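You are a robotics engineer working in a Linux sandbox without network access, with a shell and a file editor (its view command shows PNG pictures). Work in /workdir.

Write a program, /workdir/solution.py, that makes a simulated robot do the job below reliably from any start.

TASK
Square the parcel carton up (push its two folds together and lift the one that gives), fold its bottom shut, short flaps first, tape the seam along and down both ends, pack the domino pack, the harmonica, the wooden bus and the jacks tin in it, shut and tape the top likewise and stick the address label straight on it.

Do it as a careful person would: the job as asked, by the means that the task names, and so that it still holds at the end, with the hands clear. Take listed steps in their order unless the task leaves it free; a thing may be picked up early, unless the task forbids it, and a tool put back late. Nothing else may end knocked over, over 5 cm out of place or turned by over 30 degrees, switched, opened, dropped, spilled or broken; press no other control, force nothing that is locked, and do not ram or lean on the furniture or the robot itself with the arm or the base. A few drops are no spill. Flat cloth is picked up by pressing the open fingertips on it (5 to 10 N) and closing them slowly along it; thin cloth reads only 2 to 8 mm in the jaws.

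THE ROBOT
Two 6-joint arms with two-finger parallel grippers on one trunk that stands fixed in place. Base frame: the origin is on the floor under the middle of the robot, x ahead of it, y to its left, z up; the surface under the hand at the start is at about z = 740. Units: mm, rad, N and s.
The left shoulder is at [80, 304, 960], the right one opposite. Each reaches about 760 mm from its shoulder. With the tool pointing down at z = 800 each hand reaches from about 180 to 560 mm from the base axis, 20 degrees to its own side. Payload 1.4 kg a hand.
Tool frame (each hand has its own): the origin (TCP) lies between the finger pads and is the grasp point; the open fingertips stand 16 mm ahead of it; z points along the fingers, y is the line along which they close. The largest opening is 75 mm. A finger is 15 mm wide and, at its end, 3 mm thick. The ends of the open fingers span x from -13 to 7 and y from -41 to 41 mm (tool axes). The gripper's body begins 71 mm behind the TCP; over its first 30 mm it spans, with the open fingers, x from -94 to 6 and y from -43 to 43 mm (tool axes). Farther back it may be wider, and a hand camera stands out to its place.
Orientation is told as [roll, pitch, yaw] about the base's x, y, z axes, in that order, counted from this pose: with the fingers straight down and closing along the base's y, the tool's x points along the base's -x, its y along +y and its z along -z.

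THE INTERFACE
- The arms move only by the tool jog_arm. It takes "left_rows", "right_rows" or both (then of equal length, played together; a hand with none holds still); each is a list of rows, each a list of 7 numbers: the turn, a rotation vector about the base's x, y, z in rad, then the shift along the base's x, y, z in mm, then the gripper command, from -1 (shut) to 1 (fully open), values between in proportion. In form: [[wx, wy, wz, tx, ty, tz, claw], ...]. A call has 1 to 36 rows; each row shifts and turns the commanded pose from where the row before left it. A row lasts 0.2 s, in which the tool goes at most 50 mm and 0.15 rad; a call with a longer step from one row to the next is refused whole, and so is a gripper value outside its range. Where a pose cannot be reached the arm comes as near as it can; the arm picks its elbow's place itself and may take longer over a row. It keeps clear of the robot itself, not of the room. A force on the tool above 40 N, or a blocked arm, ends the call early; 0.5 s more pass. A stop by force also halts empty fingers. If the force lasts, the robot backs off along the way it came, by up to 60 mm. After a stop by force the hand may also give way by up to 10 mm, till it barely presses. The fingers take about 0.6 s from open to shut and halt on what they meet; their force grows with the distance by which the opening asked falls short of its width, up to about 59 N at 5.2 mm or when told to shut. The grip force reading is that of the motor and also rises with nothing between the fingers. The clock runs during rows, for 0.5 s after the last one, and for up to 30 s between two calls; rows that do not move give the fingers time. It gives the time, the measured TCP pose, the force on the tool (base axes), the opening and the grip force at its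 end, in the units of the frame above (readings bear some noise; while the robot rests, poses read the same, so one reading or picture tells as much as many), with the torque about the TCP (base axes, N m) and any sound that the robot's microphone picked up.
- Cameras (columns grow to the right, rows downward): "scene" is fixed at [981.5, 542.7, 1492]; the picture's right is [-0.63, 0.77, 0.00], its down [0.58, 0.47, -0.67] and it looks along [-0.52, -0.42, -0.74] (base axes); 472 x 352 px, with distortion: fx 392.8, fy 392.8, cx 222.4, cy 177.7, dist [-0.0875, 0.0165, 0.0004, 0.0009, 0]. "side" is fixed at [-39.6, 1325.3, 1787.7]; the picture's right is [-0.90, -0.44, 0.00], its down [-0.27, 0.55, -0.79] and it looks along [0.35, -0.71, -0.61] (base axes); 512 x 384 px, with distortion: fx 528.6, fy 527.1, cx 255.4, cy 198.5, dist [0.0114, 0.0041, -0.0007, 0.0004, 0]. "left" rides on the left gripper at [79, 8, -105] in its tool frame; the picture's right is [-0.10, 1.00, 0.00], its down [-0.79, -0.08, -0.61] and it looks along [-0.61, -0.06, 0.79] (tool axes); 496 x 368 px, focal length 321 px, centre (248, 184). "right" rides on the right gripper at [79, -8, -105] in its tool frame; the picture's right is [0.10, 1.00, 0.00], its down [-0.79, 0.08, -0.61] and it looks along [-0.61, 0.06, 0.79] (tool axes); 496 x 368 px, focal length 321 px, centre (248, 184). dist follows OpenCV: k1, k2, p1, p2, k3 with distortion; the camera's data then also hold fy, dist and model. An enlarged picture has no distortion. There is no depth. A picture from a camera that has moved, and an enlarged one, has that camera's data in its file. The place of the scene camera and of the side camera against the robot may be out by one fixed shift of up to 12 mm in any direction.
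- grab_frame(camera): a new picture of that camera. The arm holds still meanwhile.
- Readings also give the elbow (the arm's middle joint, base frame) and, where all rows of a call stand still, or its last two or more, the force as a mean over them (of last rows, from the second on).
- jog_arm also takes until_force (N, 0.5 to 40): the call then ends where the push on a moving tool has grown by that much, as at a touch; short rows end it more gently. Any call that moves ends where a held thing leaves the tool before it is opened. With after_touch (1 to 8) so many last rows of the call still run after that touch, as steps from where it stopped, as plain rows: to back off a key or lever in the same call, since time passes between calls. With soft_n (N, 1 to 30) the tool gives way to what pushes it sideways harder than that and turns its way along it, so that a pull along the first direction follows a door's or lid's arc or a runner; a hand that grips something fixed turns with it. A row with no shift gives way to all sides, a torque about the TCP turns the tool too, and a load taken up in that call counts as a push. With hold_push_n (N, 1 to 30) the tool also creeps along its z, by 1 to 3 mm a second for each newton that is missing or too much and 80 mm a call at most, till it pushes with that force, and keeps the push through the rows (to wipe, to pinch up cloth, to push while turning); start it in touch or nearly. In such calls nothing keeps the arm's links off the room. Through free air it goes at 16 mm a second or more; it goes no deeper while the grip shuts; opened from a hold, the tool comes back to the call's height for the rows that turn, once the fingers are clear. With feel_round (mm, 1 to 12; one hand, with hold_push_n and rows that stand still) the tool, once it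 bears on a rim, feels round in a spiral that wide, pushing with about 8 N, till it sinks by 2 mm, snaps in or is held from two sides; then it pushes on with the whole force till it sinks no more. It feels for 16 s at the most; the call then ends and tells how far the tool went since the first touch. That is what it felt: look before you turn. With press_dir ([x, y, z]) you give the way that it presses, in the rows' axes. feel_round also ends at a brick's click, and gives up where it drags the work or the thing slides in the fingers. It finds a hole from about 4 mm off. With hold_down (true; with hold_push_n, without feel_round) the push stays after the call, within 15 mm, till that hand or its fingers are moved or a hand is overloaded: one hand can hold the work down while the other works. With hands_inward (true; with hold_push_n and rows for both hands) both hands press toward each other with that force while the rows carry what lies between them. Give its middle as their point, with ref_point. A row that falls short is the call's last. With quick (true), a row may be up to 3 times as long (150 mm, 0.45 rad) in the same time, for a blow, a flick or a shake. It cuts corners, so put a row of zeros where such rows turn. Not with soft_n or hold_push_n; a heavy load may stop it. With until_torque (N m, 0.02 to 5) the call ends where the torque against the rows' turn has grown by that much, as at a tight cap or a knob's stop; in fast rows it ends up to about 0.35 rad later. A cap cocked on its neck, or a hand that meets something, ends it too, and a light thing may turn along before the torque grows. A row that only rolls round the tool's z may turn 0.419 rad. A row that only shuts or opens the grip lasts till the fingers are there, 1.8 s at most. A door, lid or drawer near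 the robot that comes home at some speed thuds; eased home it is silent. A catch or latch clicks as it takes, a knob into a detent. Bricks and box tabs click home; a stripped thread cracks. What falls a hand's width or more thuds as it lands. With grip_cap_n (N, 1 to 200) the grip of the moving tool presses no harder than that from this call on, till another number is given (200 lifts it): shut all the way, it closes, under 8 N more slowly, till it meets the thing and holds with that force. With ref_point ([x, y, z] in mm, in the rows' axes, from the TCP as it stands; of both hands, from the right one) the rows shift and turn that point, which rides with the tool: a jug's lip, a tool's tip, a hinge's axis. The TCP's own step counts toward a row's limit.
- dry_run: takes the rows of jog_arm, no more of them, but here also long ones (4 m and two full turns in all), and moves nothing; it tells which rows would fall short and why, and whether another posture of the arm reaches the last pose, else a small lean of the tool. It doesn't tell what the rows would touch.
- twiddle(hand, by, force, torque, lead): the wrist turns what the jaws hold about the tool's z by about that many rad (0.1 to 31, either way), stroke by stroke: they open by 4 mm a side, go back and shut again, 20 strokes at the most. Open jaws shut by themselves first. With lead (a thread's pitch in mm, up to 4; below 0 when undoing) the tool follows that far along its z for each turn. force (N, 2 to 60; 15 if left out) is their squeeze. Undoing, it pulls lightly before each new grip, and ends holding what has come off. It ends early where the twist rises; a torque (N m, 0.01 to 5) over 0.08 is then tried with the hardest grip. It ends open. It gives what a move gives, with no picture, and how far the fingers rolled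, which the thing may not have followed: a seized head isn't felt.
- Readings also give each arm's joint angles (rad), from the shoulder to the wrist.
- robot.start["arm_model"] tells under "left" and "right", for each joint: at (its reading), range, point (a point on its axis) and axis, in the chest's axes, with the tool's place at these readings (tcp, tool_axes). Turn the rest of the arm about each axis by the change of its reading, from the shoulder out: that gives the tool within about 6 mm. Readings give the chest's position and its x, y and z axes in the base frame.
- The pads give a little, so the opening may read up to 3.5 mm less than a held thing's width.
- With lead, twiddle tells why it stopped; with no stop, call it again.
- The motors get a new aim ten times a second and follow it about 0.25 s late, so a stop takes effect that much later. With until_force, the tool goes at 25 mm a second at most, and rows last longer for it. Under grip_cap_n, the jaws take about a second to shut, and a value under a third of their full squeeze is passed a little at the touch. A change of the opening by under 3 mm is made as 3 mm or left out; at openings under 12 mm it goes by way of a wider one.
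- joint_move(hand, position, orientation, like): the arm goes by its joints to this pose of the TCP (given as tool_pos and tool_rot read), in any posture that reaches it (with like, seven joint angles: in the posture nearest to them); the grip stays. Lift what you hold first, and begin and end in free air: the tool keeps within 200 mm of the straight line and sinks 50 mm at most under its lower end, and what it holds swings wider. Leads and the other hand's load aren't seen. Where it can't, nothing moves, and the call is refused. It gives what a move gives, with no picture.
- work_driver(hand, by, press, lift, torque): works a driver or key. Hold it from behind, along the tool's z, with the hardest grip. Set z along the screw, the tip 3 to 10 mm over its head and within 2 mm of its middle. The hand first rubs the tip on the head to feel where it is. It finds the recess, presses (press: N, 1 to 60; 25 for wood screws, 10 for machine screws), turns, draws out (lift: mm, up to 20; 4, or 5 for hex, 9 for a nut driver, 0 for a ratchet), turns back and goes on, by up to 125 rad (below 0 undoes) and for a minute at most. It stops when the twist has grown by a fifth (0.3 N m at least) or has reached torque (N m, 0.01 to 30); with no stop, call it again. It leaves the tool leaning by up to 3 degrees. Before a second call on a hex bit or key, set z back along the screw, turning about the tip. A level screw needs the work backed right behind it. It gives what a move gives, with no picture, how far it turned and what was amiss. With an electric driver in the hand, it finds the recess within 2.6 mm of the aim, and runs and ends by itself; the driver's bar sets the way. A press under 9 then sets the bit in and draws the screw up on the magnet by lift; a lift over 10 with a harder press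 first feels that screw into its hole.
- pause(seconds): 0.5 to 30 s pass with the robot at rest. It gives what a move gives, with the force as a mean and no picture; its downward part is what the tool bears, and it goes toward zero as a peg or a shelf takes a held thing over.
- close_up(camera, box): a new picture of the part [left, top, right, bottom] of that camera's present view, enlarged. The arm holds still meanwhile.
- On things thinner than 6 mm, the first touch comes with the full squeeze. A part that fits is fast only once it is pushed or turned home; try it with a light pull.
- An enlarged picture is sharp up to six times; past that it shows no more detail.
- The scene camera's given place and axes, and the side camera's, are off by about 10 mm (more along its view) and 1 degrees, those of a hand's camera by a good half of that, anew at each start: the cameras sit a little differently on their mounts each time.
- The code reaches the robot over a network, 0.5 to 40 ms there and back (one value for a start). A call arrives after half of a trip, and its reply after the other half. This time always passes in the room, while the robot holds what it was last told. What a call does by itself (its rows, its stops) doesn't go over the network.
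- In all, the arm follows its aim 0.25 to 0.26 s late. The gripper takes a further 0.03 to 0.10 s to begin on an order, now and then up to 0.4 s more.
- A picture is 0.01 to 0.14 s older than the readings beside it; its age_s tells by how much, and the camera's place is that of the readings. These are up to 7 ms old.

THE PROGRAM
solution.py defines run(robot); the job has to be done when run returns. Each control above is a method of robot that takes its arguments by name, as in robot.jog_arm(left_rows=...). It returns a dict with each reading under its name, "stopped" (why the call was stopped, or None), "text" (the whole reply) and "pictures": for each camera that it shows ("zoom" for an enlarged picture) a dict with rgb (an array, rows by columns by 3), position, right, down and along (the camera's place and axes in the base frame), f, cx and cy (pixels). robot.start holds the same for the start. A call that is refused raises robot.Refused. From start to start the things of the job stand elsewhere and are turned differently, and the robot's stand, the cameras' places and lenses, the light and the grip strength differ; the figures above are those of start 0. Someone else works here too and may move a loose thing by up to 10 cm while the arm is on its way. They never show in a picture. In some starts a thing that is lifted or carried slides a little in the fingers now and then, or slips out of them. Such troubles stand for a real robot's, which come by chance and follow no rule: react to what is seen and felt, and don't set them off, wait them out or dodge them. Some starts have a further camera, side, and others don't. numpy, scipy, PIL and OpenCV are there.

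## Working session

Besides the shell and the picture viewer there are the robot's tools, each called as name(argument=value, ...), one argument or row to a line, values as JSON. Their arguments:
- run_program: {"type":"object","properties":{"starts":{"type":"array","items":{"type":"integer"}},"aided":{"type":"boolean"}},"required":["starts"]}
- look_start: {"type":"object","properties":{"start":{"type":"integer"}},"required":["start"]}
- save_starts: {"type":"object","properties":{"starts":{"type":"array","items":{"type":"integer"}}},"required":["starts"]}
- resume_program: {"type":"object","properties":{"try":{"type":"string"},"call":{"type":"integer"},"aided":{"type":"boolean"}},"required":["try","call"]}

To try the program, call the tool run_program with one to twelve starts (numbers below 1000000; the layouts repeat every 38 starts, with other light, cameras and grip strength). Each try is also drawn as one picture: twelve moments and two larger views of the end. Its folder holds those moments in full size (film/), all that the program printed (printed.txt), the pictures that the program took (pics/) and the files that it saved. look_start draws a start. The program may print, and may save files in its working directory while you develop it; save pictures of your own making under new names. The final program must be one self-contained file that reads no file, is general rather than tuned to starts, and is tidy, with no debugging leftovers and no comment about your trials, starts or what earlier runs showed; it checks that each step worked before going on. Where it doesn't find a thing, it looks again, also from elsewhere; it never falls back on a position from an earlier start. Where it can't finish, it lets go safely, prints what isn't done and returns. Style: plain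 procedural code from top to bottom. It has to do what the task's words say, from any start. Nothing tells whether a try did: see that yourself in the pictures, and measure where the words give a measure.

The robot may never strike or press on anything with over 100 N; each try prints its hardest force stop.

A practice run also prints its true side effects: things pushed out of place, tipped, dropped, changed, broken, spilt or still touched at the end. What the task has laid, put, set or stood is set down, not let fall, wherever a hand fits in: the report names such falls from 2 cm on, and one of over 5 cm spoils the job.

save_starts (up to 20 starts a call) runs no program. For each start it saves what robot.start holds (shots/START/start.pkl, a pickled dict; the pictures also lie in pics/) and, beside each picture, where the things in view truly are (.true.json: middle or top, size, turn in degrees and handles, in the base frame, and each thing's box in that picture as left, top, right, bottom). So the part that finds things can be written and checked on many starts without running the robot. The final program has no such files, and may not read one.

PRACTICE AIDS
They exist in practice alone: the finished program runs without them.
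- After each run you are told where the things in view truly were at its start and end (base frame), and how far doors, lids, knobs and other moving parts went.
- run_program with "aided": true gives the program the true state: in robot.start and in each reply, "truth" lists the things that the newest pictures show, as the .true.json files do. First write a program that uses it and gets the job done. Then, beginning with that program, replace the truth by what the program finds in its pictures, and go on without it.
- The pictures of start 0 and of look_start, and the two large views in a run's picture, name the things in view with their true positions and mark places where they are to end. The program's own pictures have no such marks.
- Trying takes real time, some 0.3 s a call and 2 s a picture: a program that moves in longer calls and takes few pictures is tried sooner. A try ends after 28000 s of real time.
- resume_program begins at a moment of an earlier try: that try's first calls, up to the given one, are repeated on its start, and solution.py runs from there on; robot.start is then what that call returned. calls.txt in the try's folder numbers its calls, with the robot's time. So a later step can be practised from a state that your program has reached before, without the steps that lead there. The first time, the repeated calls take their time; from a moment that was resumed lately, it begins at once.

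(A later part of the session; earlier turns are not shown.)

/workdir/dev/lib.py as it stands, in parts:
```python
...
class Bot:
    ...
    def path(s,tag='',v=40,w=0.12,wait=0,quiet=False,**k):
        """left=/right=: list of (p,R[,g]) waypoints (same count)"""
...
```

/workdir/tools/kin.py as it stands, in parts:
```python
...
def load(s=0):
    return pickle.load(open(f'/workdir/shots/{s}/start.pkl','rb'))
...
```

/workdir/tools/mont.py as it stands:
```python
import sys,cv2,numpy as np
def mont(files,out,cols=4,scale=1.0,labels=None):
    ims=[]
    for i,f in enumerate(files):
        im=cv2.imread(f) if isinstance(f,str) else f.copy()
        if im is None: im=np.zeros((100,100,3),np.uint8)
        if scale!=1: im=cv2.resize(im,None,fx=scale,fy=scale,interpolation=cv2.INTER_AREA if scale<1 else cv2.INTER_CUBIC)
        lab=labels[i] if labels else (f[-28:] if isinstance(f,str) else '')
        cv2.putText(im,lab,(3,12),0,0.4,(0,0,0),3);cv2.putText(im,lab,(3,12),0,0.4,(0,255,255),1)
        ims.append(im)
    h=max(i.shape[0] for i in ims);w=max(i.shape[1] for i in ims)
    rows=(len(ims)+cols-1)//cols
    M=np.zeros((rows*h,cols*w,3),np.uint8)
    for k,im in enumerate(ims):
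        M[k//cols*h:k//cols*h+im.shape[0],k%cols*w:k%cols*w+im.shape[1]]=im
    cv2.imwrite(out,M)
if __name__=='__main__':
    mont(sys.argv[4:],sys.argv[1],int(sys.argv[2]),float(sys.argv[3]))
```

View /workdir/v/a.png

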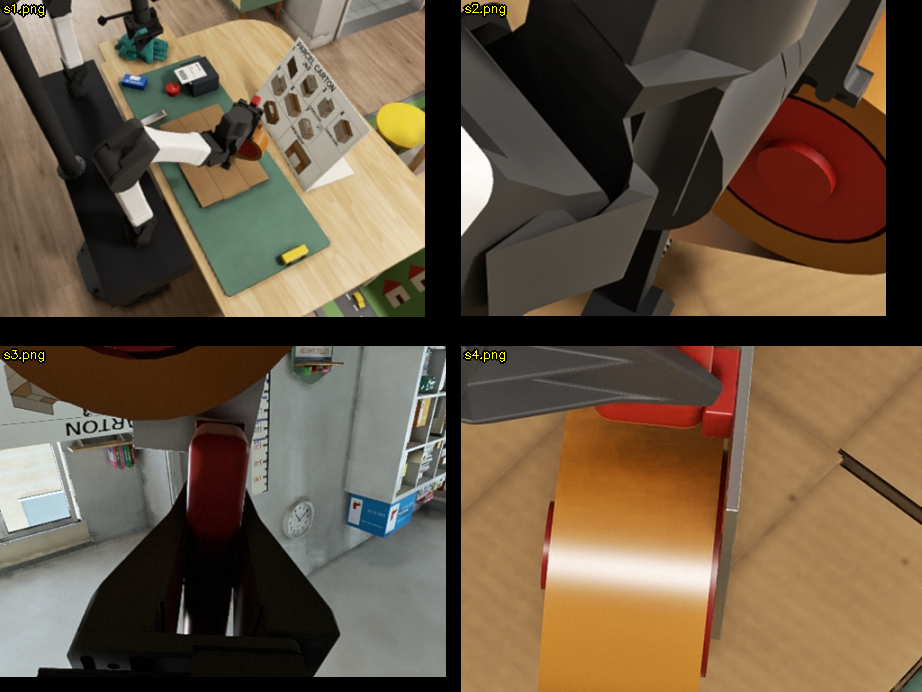

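```bash
cd /workdir; ls; cat dev/lib.py; cat solution.py
```

```text
dev
pics
runs
shots
solution.py
start0
tools
v
import numpy as np, json, pickle, cv2
from scipy.spatial.transform import Rotation as Rot
np.set_printoptions(precision=1,suppress=True,linewidth=170)
A=lambda *a: np.array(a[0] if len(a)==1 else a,float)
R0=np.diag([-1.,1,-1])
X,Y,Z=np.eye(3)
def unit(v): v=np.asarray(v,float); return v/np.linalg.norm(v)
def rv(w): return Rot.from_rotvec(w).as_matrix()
def logr(R): return Rot.from_matrix(R).as_rotvec()
def Rrpy(rpy): return Rot.from_euler('xyz',rpy).as_matrix()@R0
def rpy_of(R): return Rot.from_matrix(R@R0.T).as_euler('xyz')
def frame(z,x=None,y=None):
    z=unit(z)
    if x is not None:
        x=unit(A(x)-z*(z@A(x))); y=np.cross(z,x)
    else:
        y=unit(A(y)-z*(z@A(y))); x=np.cross(y,z)
    return np.c_[x,y,z]
BASE={'left':A(60,300,960),'right':A(60,-300,960)}
LO=A(-2.583,-1.536,0.035,-1.536,0.035,-2.059);HI=A(3.019,2.059,3.054,1.536,3.107,2.059)
L2=np.hypot(245,60);B2=np.arctan2(60,245)
def ik(h,p,R):
    """six joint angles and the margin (rad) to the nearest limit"""
    sg=-1 if h=='left' else 1
    w=A(p)-44*R[:,0]-166.3*R[:,2]-BASE[h]
    a=np.arctan2(w[1],w[0]); e=A(np.cos(a),np.sin(a),0); n=A(-e[1],e[0],0)
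    z=R[:,2]; ph=np.arctan2(z@e,z[2])
    if ph<-1.0: ph+=2*np.pi
    b=np.arcsin(np.clip(z@n,-1,1))
    r=w@e-20-74*np.sin(ph); hh=w[2]-74*np.cos(ph); D=np.hypot(r,hh)
    c=(D*D-264**2-L2**2)/(2*264*L2)
    el=np.arccos(np.clip(c,-1,1))
    q2=np.arctan2(r,hh)-np.arctan2(L2*np.sin(el),264+L2*np.cos(el))
    q3=el+B2; q4=ph-q2-q3
    Rn=rv(Z*a)@rv(Y*(ph-np.pi))@rv(X*b)@R0
    M=Rn.T@R; roll=np.arctan2(M[1,0],M[0,0])
    q=A(sg*a,q2,q3,q4,np.pi/2-sg*b,sg*roll)
    m=min((q-LO).min(),(HI-q).min(),el-0.25 if c<1 else -0.25-(c-1))
    return q,m
def fk(h,q):
    sg=-1 if h=='left' else 1
    a=sg*q[0]; ph=q[1]+q[2]+q[3]; b=(np.pi/2-q[4])*sg
    e=A(np.cos(a),np.sin(a),0)
    d=lambda t: e*np.sin(t)+Z*np.cos(t)
    sh=BASE[h]+20*e; el=sh+264*d(q[1]); wr=el+L2*d(q[1]+q[2]-B2); w5=wr+74*d(ph)
    R=rv(Z*a)@rv(Y*(ph-np.pi))@rv(X*b)@R0@rv(Z*sg*q[5])
    return w5+44*R[:,0]+166.3*R[:,2],R,(sh,el,wr,w5)
def cam_in_tool(h):
    s=1 if h=='left' else -1
    return A(79,8*s,-105),np.c_[unit([-0.10*s,1,0]),unit([-0.79,-0.08*s,-0.61]),unit([-0.61,-0.06*s,0.79])]
class Bot:
    def __init__(s,robot):
        s.r=robot;s.s=robot.start;s.cmd={};s.g={};s.truth={};s.n=0;s.log=[]
        s.upd(robot.start)
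        for h in BASE: s.sync(h); s.g[h]=float(np.clip(s.s[h+'_grip_width']/37.5-1,-1,1))
    def upd(s,r):
        if 'left_tool_pos' in r: s.s=r
        for t in r.get('truth') or []: s.truth[t['name']]=t
        s.last=r
        s.log.append({k:v for k,v in r.items() if k not in('pictures','text','arm_model')})
        return r
    def pose(s,h): return A(s.s[h+'_tool_pos']),Rrpy(s.s[h+'_tool_rot'])
    def q(s,h): return A(s.s[h+'_joint angles'])[[0,1,3,4,5,6]]
    def sync(s,h): s.cmd[h]=s.pose(h)
    def show(s,tag='',hs=('left','right')):
        r=s.s
        print(f"[{s.n}] t={r['time_s']} {tag}",'STOP' if r['stopped'] else '',end='')
        for h in hs:
            p,R=s.pose(h)
            print('   ',h[0],p,'err',p-s.cmd[h][0],np.degrees(logr(R@s.cmd[h][1].T)),'F',A(r[h+'_force']),'w',r[h+'_grip_width'],r[h+'_gripper_force'])
        for l in r['text'].split('\n'):
            if not l.startswith(('left_','right_','chest','time_s','left joints','right joints')): print('    !',l[:130]) if 'as much as was asked' not in l else 0
    def call(s,name,**k):
        s.n+=1
        return s.upd(getattr(s.r,name)(**k))
    def path(s,tag='',v=40,w=0.12,wait=0,quiet=False,**k):
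        """left=/right=: list of (p,R[,g]) waypoints (same count)"""
        W={h:k.pop(h) for h in list(BASE) if h in k}
        rows={h:[] for h in W};cur={h:s.cmd[h] for h in W};poses={h:[] for h in W}
        for i in range(len(next(iter(W.values())))):
            d={};n=1
            for h in W:
                wp=W[h][i];p=cur[h][0] if wp[0] is None else A(wp[0]);R=cur[h][1] if wp[1] is None else wp[1]
                if len(wp)>2: s.g[h]=wp[2]
                d[h]=(logr(R@cur[h][1].T),p-cur[h][0])
                n=max(n,int(np.ceil(max(np.linalg.norm(d[h][0])/w,np.linalg.norm(d[h][1])/v)-1e-6)))
                m=ik(h,p,R)
                if m[1]<0: print('   UNREACH',h,p,m[0].round(2).tolist(),round(m[1],2))
            for h in W:
                for j in range(1,n+1):
                    rows[h].append([float(x) for x in np.r_[d[h][0]/n,d[h][1]/n,s.g[h]]])
                    poses[h].append((cur[h][0]+d[h][1]*j/n,rv(d[h][0]*j/n)@cur[h][1]))
                cur[h]=poses[h][-1]
        for h in W:
            rows[h]+=[[0]*6+[float(s.g[h])]]*wait;poses[h]+=[cur[h]]*wait
        N=len(rows[h])
        for i in range(0,N,36):
            r=s.call('jog_arm',**{h+'_rows':rows[h][i:i+36] for h in W},**k)
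            for h in W: s.cmd[h]=poses[h][min(i+35,N-1)]
            s.log[-1]['cmd']=dict(s.cmd);s.log[-1]['g']=dict(s.g)
            if r['stopped']:
                if not quiet or 'until_force' not in k: s.show(tag,list(W))
                for h in W: s.sync(h)
                s.log[-1]['cmd']=dict(s.cmd)
                return r
        if not quiet: s.show(tag,list(W))
        return r
    def go(s,h,p=None,R=None,g=None,**k):
        return s.path(**{h:[(p,R) if g is None else (p,R,g)]},**k)
    def by(s,h,d,**k): return s.go(h,s.cmd[h][0]+A(d),**k)
    def grip(s,h,g,**k): return s.go(h,g=g,wait=k.pop('wait',3),**k)
    def jm(s,h,p,R,tag=''):
        q,m=ik(h,p,R)
        r=s.call('joint_move',hand=h,position=[float(x) for x in p],orientation=[float(x) for x in rpy_of(R)],like=[float(x) for x in np.insert(q,2,0)])
        s.cmd[h]=(A(p),R);s.log[-1]['cmd']=dict(s.cmd);s.log[-1]['g']=dict(s.g);s.show(tag+' jm',[h]);return r
    def pic(s,c,name=None):
        p=s.call('grab_frame',camera=c)['pictures'][c]
        if name: s.save(p,name)
        return p
    def save(s,p,name):
        cv2.imwrite(name+'.png',p['rgb'][:,:,::-1]);pickle.dump((p,dict(s.truth),s.log[-1],{k:v for k,v in s.s.items() if k!='pictures'}),open(name+'.pkl','wb'))
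    def caminfo(s,c):
        if c in BASE:
            p,R=s.pose(c);t,C=cam_in_tool(c);C=R@C
            return dict(position=p+R@t,right=C[:,0],down=C[:,1],along=C[:,2],f=321.4,cx=248,cy=184,size=(496,368))
        return s.fixed[c]
    def zoom(s,c,P,rad,name=None):
        k=s.caminfo(c);d=A(P)-k['position'];zz=d@k['along']
        u=k['cx']+k['f']*(d@k['right'])/zz;v=k['cy']+k['f']*(d@k['down'])/zz
        W,H=k['size'] if 'size' in k else k['rgb'].shape[1::-1]
        hh=min(k['f']*rad/zz,H/2);ww=hh*W/H
        u=np.clip(u,ww,W-ww);v=np.clip(v,hh,H-hh)
        p=s.call('close_up',camera=c,box=[int(u-ww),int(v-hh),int(u+ww),int(v+hh)])['pictures']['zoom']
        if name: s.save(p,name)
        return p
def look_pose(h,target,dist,az,el,uv=(248,110),roll=0):
    """tool pose that has the target at pixel uv, seen from direction (az,el) in degrees"""
    az,el=np.radians([az,el]);d=A(np.cos(az)*np.cos(el),np.sin(az)*np.cos(el),-np.sin(el))
    t,C=cam_in_tool(h);ray=unit(C@A((uv[0]-248)/321.4,(uv[1]-184)/321.4,1))
    F1=frame(ray,y=Y);F2=frame(d,y=A(-np.sin(az),np.cos(az),0))
    R=rv(d*roll)@F2@F1.T
    return A(target)-d*dist-R@t,R
def start(robot,s0=None):
    b=Bot(robot)
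    src=robot.start if s0 is None else pickle.load(open(f'/workdir/shots/{s0}/start.pkl','rb'))
    b.fixed={c:src['pictures'][c] for c in('scene','side') if c in src['pictures']}
    return b
def tr(b,cams=('scene',),tag=''):
    if cams: b.truth={}
    for c in cams: b.pic(c)
    o=[]
    for n,t in b.truth.items():
        if 'carton' in n:
            n=n.replace('parcel carton','').strip()
            if 'now' in t: o.append(''.join(w[0] for w in n.replace('back','K').split())+f"={t['now']:.0f}")
            elif 'centre' in t: o.append(f"C{t['centre']} yaw{t['yaw']} tilt{t['tilt']}")
    print('  TRUTH',tag,'; '.join(sorted(o)))
def touch(b,h,d,f=5,**k):
    r=b.by(h,d,v=5,until_force=f,**k);return b.pose(h)[0]

def correct(b,des,k=1.0,**kw):
    """move the command so that the measured pose nears the desired one; des={hand:(p,R)}"""
    W={}
    for h,(p,R) in des.items():
        pm,Rm=b.pose(h);pc,Rc=b.cmd[h]
        W[h]=[(pc+k*(A(p)-pm),rv(k*logr(R@Rm.T))@Rc)]
    return b.path(**W,**kw)
def hand_cloud(h,w=0):
    P=[]
    for z,x0,t in((16,-5,3),(8,-12,4),(0,-19,6),(-10,-28,8),(-22,-39,13),(-35,-52,19),(-48,-72,25),(-57,-94,25),(-68,-94,25)):
        for x in np.linspace(x0,6,2+int((6-x0)/14)):
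            for s in(-1,1):
                P+=[(x,s*w/2,z),(x,s*(w/2+t),z)]
    nf=len(P)
    for z in(-70,-90):
        for x in np.linspace(-94,6,6):
            for y in np.linspace(-45,45,5): P.append((x,y,z))
    for z in(-110,-135,-160,-190):
        for a in np.arange(0,6.28,.785): P.append((-44+29*np.cos(a),29*np.sin(a),z))
    P+=[(-85,y,-113) for y in(-15,15)]
    s=1 if h=='left' else -1
    P+=[(x,6*s,-127) for x in(0,20,40,60)]
    P+=[(88+dx,8*s+dy,-122+dz) for dx,dz in((-16,0),(16,0),(0,-16),(0,16)) for dy in(-14,14)]
    return A(P)
def arm_cloud(h,p,R):
    q,m=ik(h,p,R);_,_,(sh,el,wr,w5)=fk(h,q)
    d=unit(w5-wr);e=unit((w5-BASE[h])*[1,1,0]);n=np.cross(Z,e);o=np.cross(d,n)
    S=[(w5+o*t,30) for t in(0,25,50)]+[(wr,38),((wr+w5)/2+o*30,32)]+[(el+(wr-el)*t,36) for t in np.linspace(0,.9,6)]+[(sh+(el-sh)*t,40) for t in np.linspace(.3,1,4)]
    return A([c for c,r in S]),A([r for c,r in S])
def boxdist(P,c,R,half):
    if len(half)==2:
        d=(P-c)@R;d=np.c_[np.hypot(d[:,0],d[:,1])-half[0],np.abs(d[:,2])-half[1]]
        return np.linalg.norm(np.maximum(d,0),axis=1)+np.minimum(d.max(1),0)
    d=np.abs((P-c)@R)-half
    return np.linalg.norm(np.maximum(d,0),axis=1)+np.minimum(d.max(1),0)
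def obstacles(T):
    O={}
    for n,t in T.items():
        if 'centre' in t and 'size' in t and 'carton' not in n and 'gun' not in n:
            O[n]=(A(t['centre']),rv(Z*np.radians(t['yaw'])),A(t['size'])/2+[0,0,.5])
    if 'red tape gun' in T:
        t=T['red tape gun'];R=rv(Z*np.radians(t['yaw']));c=A(t['centre'])
        O['roll']=(c+R@A(30,12,0),R,A(50,29));O['handle']=(c+R@A(-93,-18,0),R,A(61,13,17));O['roller']=(c+R@A(120,-40,0),R,A(34,24,27))
    return O
def clear(h,p,R,O,w=0):
    P=p+hand_cloud(h,w)@R.T;C,r=arm_cloud(h,p,R)
    return {n:round(float(min(boxdist(P,*o).min(),(boxdist(C,*o)-r).min()))) for n,o in O.items()}
def alltruth(s):
    import glob
    T={}
    for f in glob.glob(f'/workdir/shots/{s}/pics/*.true.json'):
        for t in json.load(open(f))['things']: T[t['name']]=t
    if 'red tape gun' not in T: T['red tape gun']=dict(centre=list(A(T['packing board']['centre'])+[-15,-301,34]),yaw=2,size=[307,125,58])
    return T
TIP=A(0,0,16)

def jac(h,q):
    p,R,_=fk(h,q);J=np.zeros((6,6))
    for i in range(6):
        d=np.zeros(6);d[i]=1e-5;p2,R2,_=fk(h,q+d);J[:3,i]=(p2-p)/1e-2;J[3:,i]=logr(R2@R.T)/1e-5
    return J
def dump(b): pickle.dump(b.log,open('log.pkl','wb'))
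KP=A(250,220,220,11,12,9.5)
def push_pose(h,p,R,F,at=TIP):
    """command pose that makes the tool at (p,R) exert force F at the tool point at"""
    q=ik(h,p,R)[0];F=A(F);w=np.r_[F,np.cross(R@at/1000,F)]
    return fk(h,q+jac(h,q).T@w/KP)[:2]
def tip(b,h): p,R=b.pose(h);return p+R@TIP
def at_tip(t,R): return A(t)-R@TIP,R
def ang(b):
    T={t['name']:t for t in b.s['truth']}
    for k in('left wall','right wall'):
        if 'parcel carton '+k in T: return T['parcel carton '+k]['now']
    if 'parcel carton back wall' in T: return 180-T['parcel carton back wall']['now']
def resume(robot,run,call,s0):
    b=start(robot,s0);L=pickle.load(open(f'/workdir/runs/{run}/log.pkl','rb'))
    off=int(open(f'/workdir/runs/{run}/off.txt').read()) if __import__('os').path.exists(f'/workdir/runs/{run}/off.txt') else 0
    for e in L[:call-off+1][::-1]:
        if 'cmd' in e: b.cmd=dict(e['cmd']);b.g=dict(e.get('g',b.g));break
    open('off.txt','w').write(str(call));b.n=call;b.log[0]['cmd']=dict(b.cmd);b.log[0]['g']=dict(b.g)
    return b

def fl(b,*n):
    T={t['name']:t for t in b.s['truth']}
    return [T.get('parcel carton '+k,{}).get('now') for k in n]
_HC={}
def hand_cloud(h,w=0):
    if (h,w) in _HC: return _HC[h,w]
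    P=[];zz=[-68,-57,-48,-35,-22,-10,0,8,16];x0=[-94,-94,-72,-52,-39,-28,-19,-12,-5];tt=[25,25,25,19,13,8,6,4,3]
    for z in np.arange(16,-69,-4.):
        a=np.interp(z,zz,x0);t=np.interp(z,zz,tt)
        for x in np.linspace(a,6,2+int((6-a)/6)):
            for s in(-1,1): P+=[(x,s*w/2,z),(x,s*(w/2+t),z)]
    for z in(-70,-80,-90):
        for x in np.linspace(-94,6,14):
            for y in np.linspace(-45,45,12):
                if z==-70 or abs(y)==45 or x in(-94,6): P.append((x,y,z))
    for z in np.arange(-95,-195,-8):
        for a in np.arange(0,6.28,.4): P.append((-44+29*np.cos(a),29*np.sin(a),z))
    P+=[(-85,y,-113) for y in(-15,0,15)]
    s=1 if h=='left' else -1
    P+=[(x,6*s+dy,-127+dz) for x in range(-10,75,6) for dy,dz in((0,6),(6,0),(-6,0))]
    P+=[(88+dx*16*np.cos(.65)+dz*16*np.sin(.65),8*s+dy,-122+dx*16*np.sin(.65)-dz*16*np.cos(.65)) for dx in(-1,0,1) for dz in(-1,0,1) for dy in(-14,0,14)]
    _HC[h,w]=A(P);return _HC[h,w]
def carton(c,R,up=(0,0,0,0),down=(0,0,0,0)):
    """panels of the square carton; R columns: long way, across, tube axis (up end); flap angles (deg): u+,u-,v+,v-"""
    O={};c=A(c)
    for i,(n,hw,d,L) in enumerate(((X,110,41,150),(-X,110,41,150),(Y,75,45.5,220),(-Y,75,45.5,220))):
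        t=np.cross(Z,n);nm=('u+','u-','v+','v-')[i]
        O['w'+nm]=(c+R@(n*(hw+1.75)),R@np.c_[n,t,Z],A(1.75,L/2,d))
        for s,ang_,tag in((1,up,'U'),(-1,down,'D')):
            a=np.radians(ang_[i]);e=s*Z*np.cos(a)-n*np.sin(a);o=n*np.cos(a)+s*Z*np.sin(a)
            O[tag+nm]=(c+R@(n*hw+s*Z*d+e*38+o*1.75),R@np.c_[o,t,e],A(1.75,L/2-3,38))
    return O
BODY={'body':(A(0,0,900),np.eye(3),A(150,400,20))}
def worst(h,p,R,O,w=0,n=3):
    c=clear(h,p,R,O,w);return sorted(c.items(),key=lambda k:k[1])[:n]
def arms_gap(pl,Rl,pr,Rr,wl=0,wr=0):
    from scipy.spatial import cKDTree
    a=pl+hand_cloud('left',wl)@Rl.T;c=pr+hand_cloud('right',wr)@Rr.T
    Ca,ra=arm_cloud('left',pl,Rl);Cc,rc=arm_cloud('right',pr,Rr)
    ta,tc=cKDTree(a),cKDTree(c)
    return round(min(ta.query(c)[0].min(),(ta.query(Cc)[0]-rc).min(),(tc.query(Ca)[0]-ra).min(),(np.linalg.norm(Ca[:,None]-Cc,axis=2)-ra[:,None]-rc).min()))
def project(k,P):
    d=A(P)-k['position'];z=d@A(k['along']);x=d@A(k['right'])/z;y=d@A(k['down'])/z
    if k.get('dist') is not None:
        k1,k2,p1,p2,k3=k['dist'];r=x*x+y*y;g=1+k1*r+k2*r*r+k3*r**3
        x,y=x*g+2*p1*x*y+p2*(r+2*x*x),y*g+p1*(r+2*y*y)+2*p2*x*y
    return np.stack([k['cx']+k['f']*x,k['cy']+k.get('fy',k['f'])*y],-1)
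def ortho(k,o,ex,ey,w,h,s=2,grid=20):
    """picture resampled on the plane o+a*ex+b*ey (a to the right, b up), centred on o"""
    a,b_=np.meshgrid(np.arange(-w/2,w/2,1/s),np.arange(h/2,-h/2,-1/s))
    uv=project(k,A(o)+a[...,None]*A(ex)+b_[...,None]*A(ey)).astype('f4')
    im=cv2.remap(k['rgb'][:,:,::-1].copy(),uv[...,0],uv[...,1],cv2.INTER_CUBIC)
    if grid:
        for g in np.arange(-400,401,grid):
            for g2 in np.arange(-400,401,grid):
                cv2.circle(im,(int((g+w/2)*s),int((h/2-g2)*s)),3 if g==0==g2 else 1,(255,255,0) if g%100 or g2%100 else (255,0,255),-1)
    return im
ROLLER=A(142,-51,0);RR_=11.5
def gun_R(t,psi):
    h=t*np.sin(psi)+Z*np.cos(psi);zg=np.cross(Z,t);return np.c_[-h,np.cross(zg,-h),zg]
def gun_tool(P,Rg,beta,gx=-55):
    """tool pose that has the roller centre at P"""
    return A(P)+Rg@(A(gx,-21,0)-ROLLER),Rg@Rrpy([0,-beta,0])
def gun_boxes(P,Rg):
    c=A(P)-Rg@ROLLER
    return {'roll':(c+Rg@A(34,9,0),Rg,A(54,29)),'handle':(c+Rg@A(-92,-21,0),Rg,A(62,12,17)),'roller':(A(P),Rg,A(13,29)),'nose':(c+Rg@A(110,-35,0),Rg,A(40,25,29))}
def gunT(b,cam='scene'):
    if cam: b.pic(cam)
    T=b.truth['red tape gun'];print('  GUN',T['centre'],T['yaw'],T['tilt'],T['handles']);return A(T['centre']),rv(Z*np.radians(T['yaw']))
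def grasp_R(Rg,beta,flip): return Rg@Rrpy([0,-beta,0])@rv(Z*np.pi*flip)
def turn_path(R1,R2,h,p,n=6):
    """orientations from R1 to R2 by way of the joints"""
    q1,q2=ik(h,p,R1)[0],ik(h,p,R2)[0]
    return [(p,fk(h,q1+(q2-q1)*i/n)[1]) for i in range(1,n+1)]
import sys;sys.path.insert(0,'/workdir/dev')
from lib import *
def run(robot):
    b=start(robot)
    c,Rg=gunT(b,None);G=A(-58,-21,-6)
    R=grasp_R(Rg,.35,0);p=c+Rg@G
    b.path(right=[(p+[0,0,120],R,.4),(p,R)],left=[([300,330,960],R0),(None,None)],quiet=True)
    b.grip('right',-1,wait=5)
    b.by('right',[0,0,60],v=15);gunT(b)
    Rg2=rv(Z*-.8);p2=A(350,-60,778-6+14);R2=grasp_R(Rg2,.35,0)
    b.go('right',p2+[0,0,45],R2,v=30,quiet=True);gunT(b)
    touch(b,'right',[0,0,-70],6);b.grip('right',.4,quiet=True);b.by('right',[0,0,110],quiet=True)
    c,Rg=gunT(b)
    G=A(-50,-21,-6);R=grasp_R(Rg,.2,1);p=c+Rg@G;print(ik('right',p,R))
    b.path(right=turn_path(R2,R,'right',p+[0,0,110]),quiet=True)
    b.go('right',p,R,v=20);b.grip('right',-1,wait=5);gunT(b)
    b.by('right',[0,0,80],v=15);gunT(b)
    t=A(np.cos(2.2),np.sin(2.2),0);P=A(450,-130,760+11.5+50)
    Rg=gun_R(t,-.1);pp=P+Rg@(G-ROLLER);RR=grasp_R(Rg,.2,1)
    b.by('right',[0,0,150],quiet=True)
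    b.path(right=turn_path(R,RR,'right',pp+[0,0,30],8)+[(pp,RR)]);gunT(b)
    b.pic('scene','s1');b.zoom('scene',P,60,'s2');b.pic('right','s3');b.zoom('side',P,60,'s4')
    dump(b)
```

```bash
cd /workdir; cat runs/025_start29/calls.txt | cut -c1-200; cat runs/025_start29/printed.txt | tail -50; cat tools/z.py; cat tools/last.sh
```

```text
1 2.1 s jog_arm
2 4.0 s jog_arm
3 5.3 s jog_arm
4 5.3 s grab_frame
5 8.2 s jog_arm
6 8.2 s grab_frame
7 10.9 s jog_arm
8 12.4 s jog_arm
9 13.5 s jog_arm
10 13.5 s grab_frame
11 20.1 s jog_arm
12 21.8 s jog_arm
13 23.7 s jog_arm
14 23.7 s grab_frame
15 25.4 s jog_arm
16 25.4 s grab_frame
17 26.7 s jog_arm
18 32.4 s jog_arm
19 32.4 s grab_frame
20 32.4 s grab_frame
21 32.5 s close_up
22 32.5 s grab_frame
23 32.5 s close_up
  GUN [384.0, -374.0, 778.0] 2.0 0 [[291.0, -394.0, 778.0]]
[2] t=4.0      r [ 324.  -395.5  770.7] err [-2.8  1.5 -1.3] [0.1 0.2 0.2] F [-0.9 -1.6  1.4] w 21.8 60.3
[3] t=5.3      r [ 317.  -395.9  827.2] err [-9.8  1.1 -4.8] [ 0.1  2.5 -0.1] F [ 0.7  0.1 -6. ] w 21.8 60.0
  GUN [377.0, -381.0, 831.0] 1.0 2 [[284.0, -399.0, 835.0]]
  GUN [395.0, -85.0, 831.0] -47.0 4 [[319.0, -29.0, 836.0]]
[7] t=10.9  STOP    r [346.9 -64.1 787.9] err [-3.1 -4.1 26.9] [-0.9  0.8  0.2] F [ 0.5 -0.4  0.9] w 21.8 60.3
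  GUN [401.0, -88.0, 791.0] -47.0 0 [[324.0, -32.0, 791.0]]
(array([ 0.9,  0.7,  1.8,  0.7,  1.8, -1.4]), np.float64(0.620509087827986))
[12] t=21.8      r [350.9 -65.2 786.4] err [-0.6  0.6  1.4] [-0.2 -0.3 -0.6] F [-0.4 -1.3  1.1] w 52.8 0.0
[13] t=23.7      r [350.4 -64.8 785.8] err [-1.1  1.   0.8] [-0.2 -0.1 -0.2] F [ 0.5 -0.1  1.1] w 21.8 59.3
  GUN [399.0, -91.0, 791.0] -48.0 1 [[324.0, -33.0, 791.0]]
[15] t=25.4      r [345.  -61.5 858.3] err [-6.5  4.3 -6.7] [ 0.9  1.9 -0. ] F [-0.3 -0.5 -6. ] w 21.8 59.8
  GUN [393.0, -88.0, 860.0] -48.0 2 [[318.0, -30.0, 863.0]]
[18] t=32.4      r [ 474.9 -168.4  992.2] err [ -8.8  -2.3 -17.3] [-0.7  4.6 -0.6] F [ 0.3  0.5 -2.8] w 21.8 60.1
  GUN [468.0, -179.0, 941.0] 137.0 89 [[467.0, -174.0, 1036.0]]
import sys,glob,cv2;sys.path.insert(0,'/workdir/tools')
from mont import mont
R=sorted(glob.glob('/workdir/runs/*'),key=lambda s:int(s.split('/')[-1].split('_')[0]))[-1]
fs=sorted(glob.glob(R+'/'+sys.argv[1]+'.png'));g=float(sys.argv[4]) if len(sys.argv)>4 else 1
mont([(255*(cv2.imread(f)/255.)**g).astype('u1') for f in fs],'/workdir/v/a.png',int(sys.argv[2]),float(sys.argv[3]),[f.split('/')[-1] for f in fs])
#!/bin/bash
# montage of the last run's pictures: last.sh cols scale [pattern]
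cd /workdir; R=$(ls -d runs/* | sort -V | tail -1)
python3 tools/mont.py v/a.png $1 $2 $(ls $R/pics/*.png | grep -v '/000_' | grep -E "${3:-.}")
```

View /workdir/start0/pics/000_scene.png

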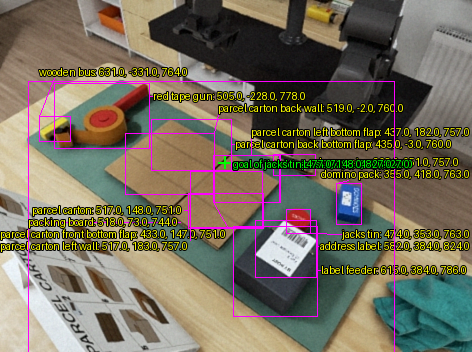

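```bash
cd /workdir; python3 tools/z.py 's*' 2 0.9; python3 - <<'E'
import json,glob
for f in sorted(glob.glob('shots/29/pics/*.true.json'))[:4]:
    if 'scene' in f:
        for t in json.load(open(f))['things']: print({k:v for k,v in t.items() if k!='box'})
E
```

```text
{'name': 'parcel carton', 'centre': [401.0, 2.0, 751.0], 'size': [220.0, 91.0, 4.0], 'yaw': -90.0, 'tilt': 0, 'foot_top_z': [749.0, 752.0]}
{'name': 'domino pack', 'centre': [280.0, 343.0, 763.0], 'size': [90.0, 46.0, 28.0], 'yaw': 138.0, 'tilt': 0, 'foot_top_z': [749.0, 777.0]}
{'name': 'parcel carton inside', 'top': [362.0, 2.0, 827.0], 'size': [208.0, 138.0], 'yaw': -90.0}
{'name': 'harmonica', 'centre': [276.0, 143.0, 759.0], 'size': [102.0, 28.0, 20.0], 'yaw': 8.0, 'tilt': 0, 'foot_top_z': [749.0, 769.0]}
{'name': 'wooden bus', 'centre': [451.0, -513.0, 764.0], 'size': [80.0, 36.0, 30.0], 'yaw': -1.0, 'tilt': 0, 'foot_top_z': [749.0, 779.0]}
{'name': 'jacks tin', 'centre': [397.0, 240.0, 763.0], 'size': [52.0, 52.0, 28.0], 'yaw': -90.0, 'tilt': 0, 'foot_top_z': [749.0, 777.0]}
{'name': 'address label', 'centre': [470.0, 237.0, 824.0], 'size': [76.0, 100.0, 0.0], 'yaw': -90.0, 'tilt': 0, 'foot_top_z': [823.0, 825.0]}
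{'name': 'parcel carton left bottom flap', 'centre': [322.0, 37.0, 757.0], 'handles': [[292.0, 13.0, 758.0]], 'moves': 'turns', 'axis': [0.0, -1.0, 0.03], 'pivot': [360.0, 37.0, 757.0], 'now': 0.0, 'shut_open': [90.0, 0.0]}
{'name': 'red tape gun', 'centre': [384.0, -374.0, 778.0], 'size': [307.0, 125.0, 58.0], 'yaw': 2.0, 'tilt': 0, 'foot_top_z': [749.0, 807.0], 'handles': [[291.0, -394.0, 778.0]]}
{'name': 'parcel carton left wall', 'centre': [402.0, 37.0, 757.0], 'moves': 'turns', 'axis': [-1.0, 0.0, 0.0], 'pivot': [401.0, -38.0, 758.0], 'now': 2.0, 'shut_open': [90.0, 0.0]}
{'name': 'parcel carton front bottom flap', 'centre': [318.0, 2.0, 751.0], 'handles': [[288.0, 38.0, 751.0]], 'moves': 'turns', 'axis': [0.0, 1.0, 0.0], 'pivot': [356.0, 2.0, 751.0], 'now': 0.0, 'shut_open': [90.0, 0.0]}
{'name': 'label feeder', 'centre': [503.0, 237.0, 786.0], 'size': [120.0, 118.0, 75.0], 'yaw': -90.0, 'tilt': 0, 'foot_top_z': [749.0, 824.0]}
{'name': 'parcel carton left top flap', 'centre': [481.0, 37.0, 757.0], 'handles': [[511.0, 37.0, 757.0]], 'moves': 'turns', 'axis': [0.0, 1.0, -0.03], 'pivot': [443.0, 37.0, 757.0], 'now': 0.0, 'shut_open': [90.0, 0.0]}
{'name': 'parcel carton front top flap', 'centre': [485.0, 2.0, 751.0], 'handles': [[515.0, 2.0, 751.0]], 'moves': 'turns', 'axis': [0.0, -1.0, 0.0], 'pivot': [447.0, 2.0, 751.0], 'now': 0.0, 'shut_open': [90.0, 0.0]}
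{'name': 'packing board', 'centre': [401.0, -73.0, 744.0], 'size': [920.0, 360.0, 9.0], 'yaw': -90.0, 'tilt': 0, 'foot_top_z': [740.0, 749.0]}
{'name': 'parcel carton right bottom flap', 'centre': [321.0, -183.0, 753.0], 'handles': [[291.0, -159.0, 753.0]], 'moves': 'turns', 'axis': [0.0, 1.0, -0.03], 'pivot': [359.0, -183.0, 753.0], 'now': -0.0, 'shut_open': [90.0, 0.0]}
```

View /workdir/v/a.png

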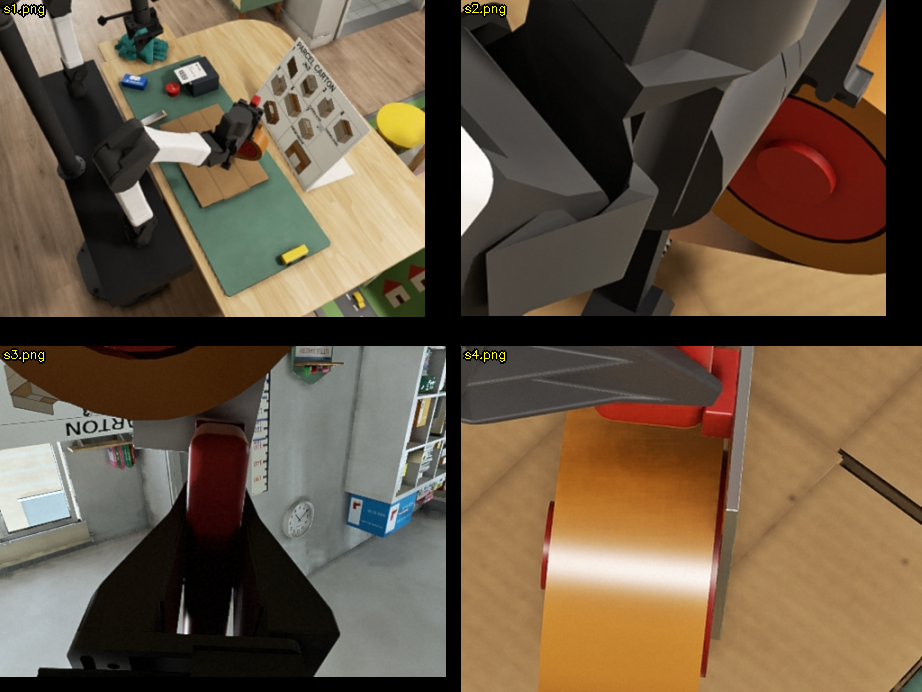

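```bash
cd /workdir; ls v; for r in runs/*; do echo $r $(ls $r/*.png 2>/dev/null | xargs -n1 basename | tr '\n' ' '); done
```

```text
a.png
b.png
runs/003_start0 film.png
runs/004_start1 f0.png f1.png f2.png f3.png f4.png film.png g0.png g1.png g2.png g3.png g4.png g5.png s0.png sc.png
runs/005_start1 film.png
runs/006_start10 film.png h-x.png h-y.png hx.png hxc.png hy.png
runs/007_start30 film.png
runs/008_start30 film.png
runs/009_start30 film.png
runs/010_start4 film.png
runs/011_start8 film.png
runs/012_start8 film.png g0.png g0z.png g1.png g1z.png g2.png g2z.png g3.png g3z.png
runs/013_start4 film.png zleft.png zright.png
runs/014_start30 film.png s1.png s2.png z1.png z2.png
runs/015_start30 film.png s1.png s2.png z2.png
runs/016_start30 film.png s1.png s2.png z0.png z10.png
runs/017_start30 film.png s1.png s2.png z0.png z30.png
runs/018_start30 film.png s1.png s2.png z0.png z30.png
runs/019_start30 film.png s1.png s2.png z0.png z30.png z60.png
runs/020_start30 film.png s1.png s2.png z1.png
runs/021_start30 film.png s1.png s2.png z30.png z60.png
runs/022_start30 film.png s1.png s2.png
runs/023_start30 film.png s1.png s2.png
runs/024_start29 film.png g0.png g1.png g2.png o0.png o1.png
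runs/025_start29 film.png s1.png s2.png s3.png s4.png
```

```bash
cd /workdir; python3 - <<'E'
import sys,cv2;sys.path.insert(0,'tools')
from mont import mont
fs=['runs/024_start29/g0.png','runs/024_start29/g1.png','runs/024_start29/g2.png','runs/024_start29/o0.png']
mont([cv2.imread(f) for f in fs],'v/a.png',2,1.0,fs)
E
```

```text
(no output)
```

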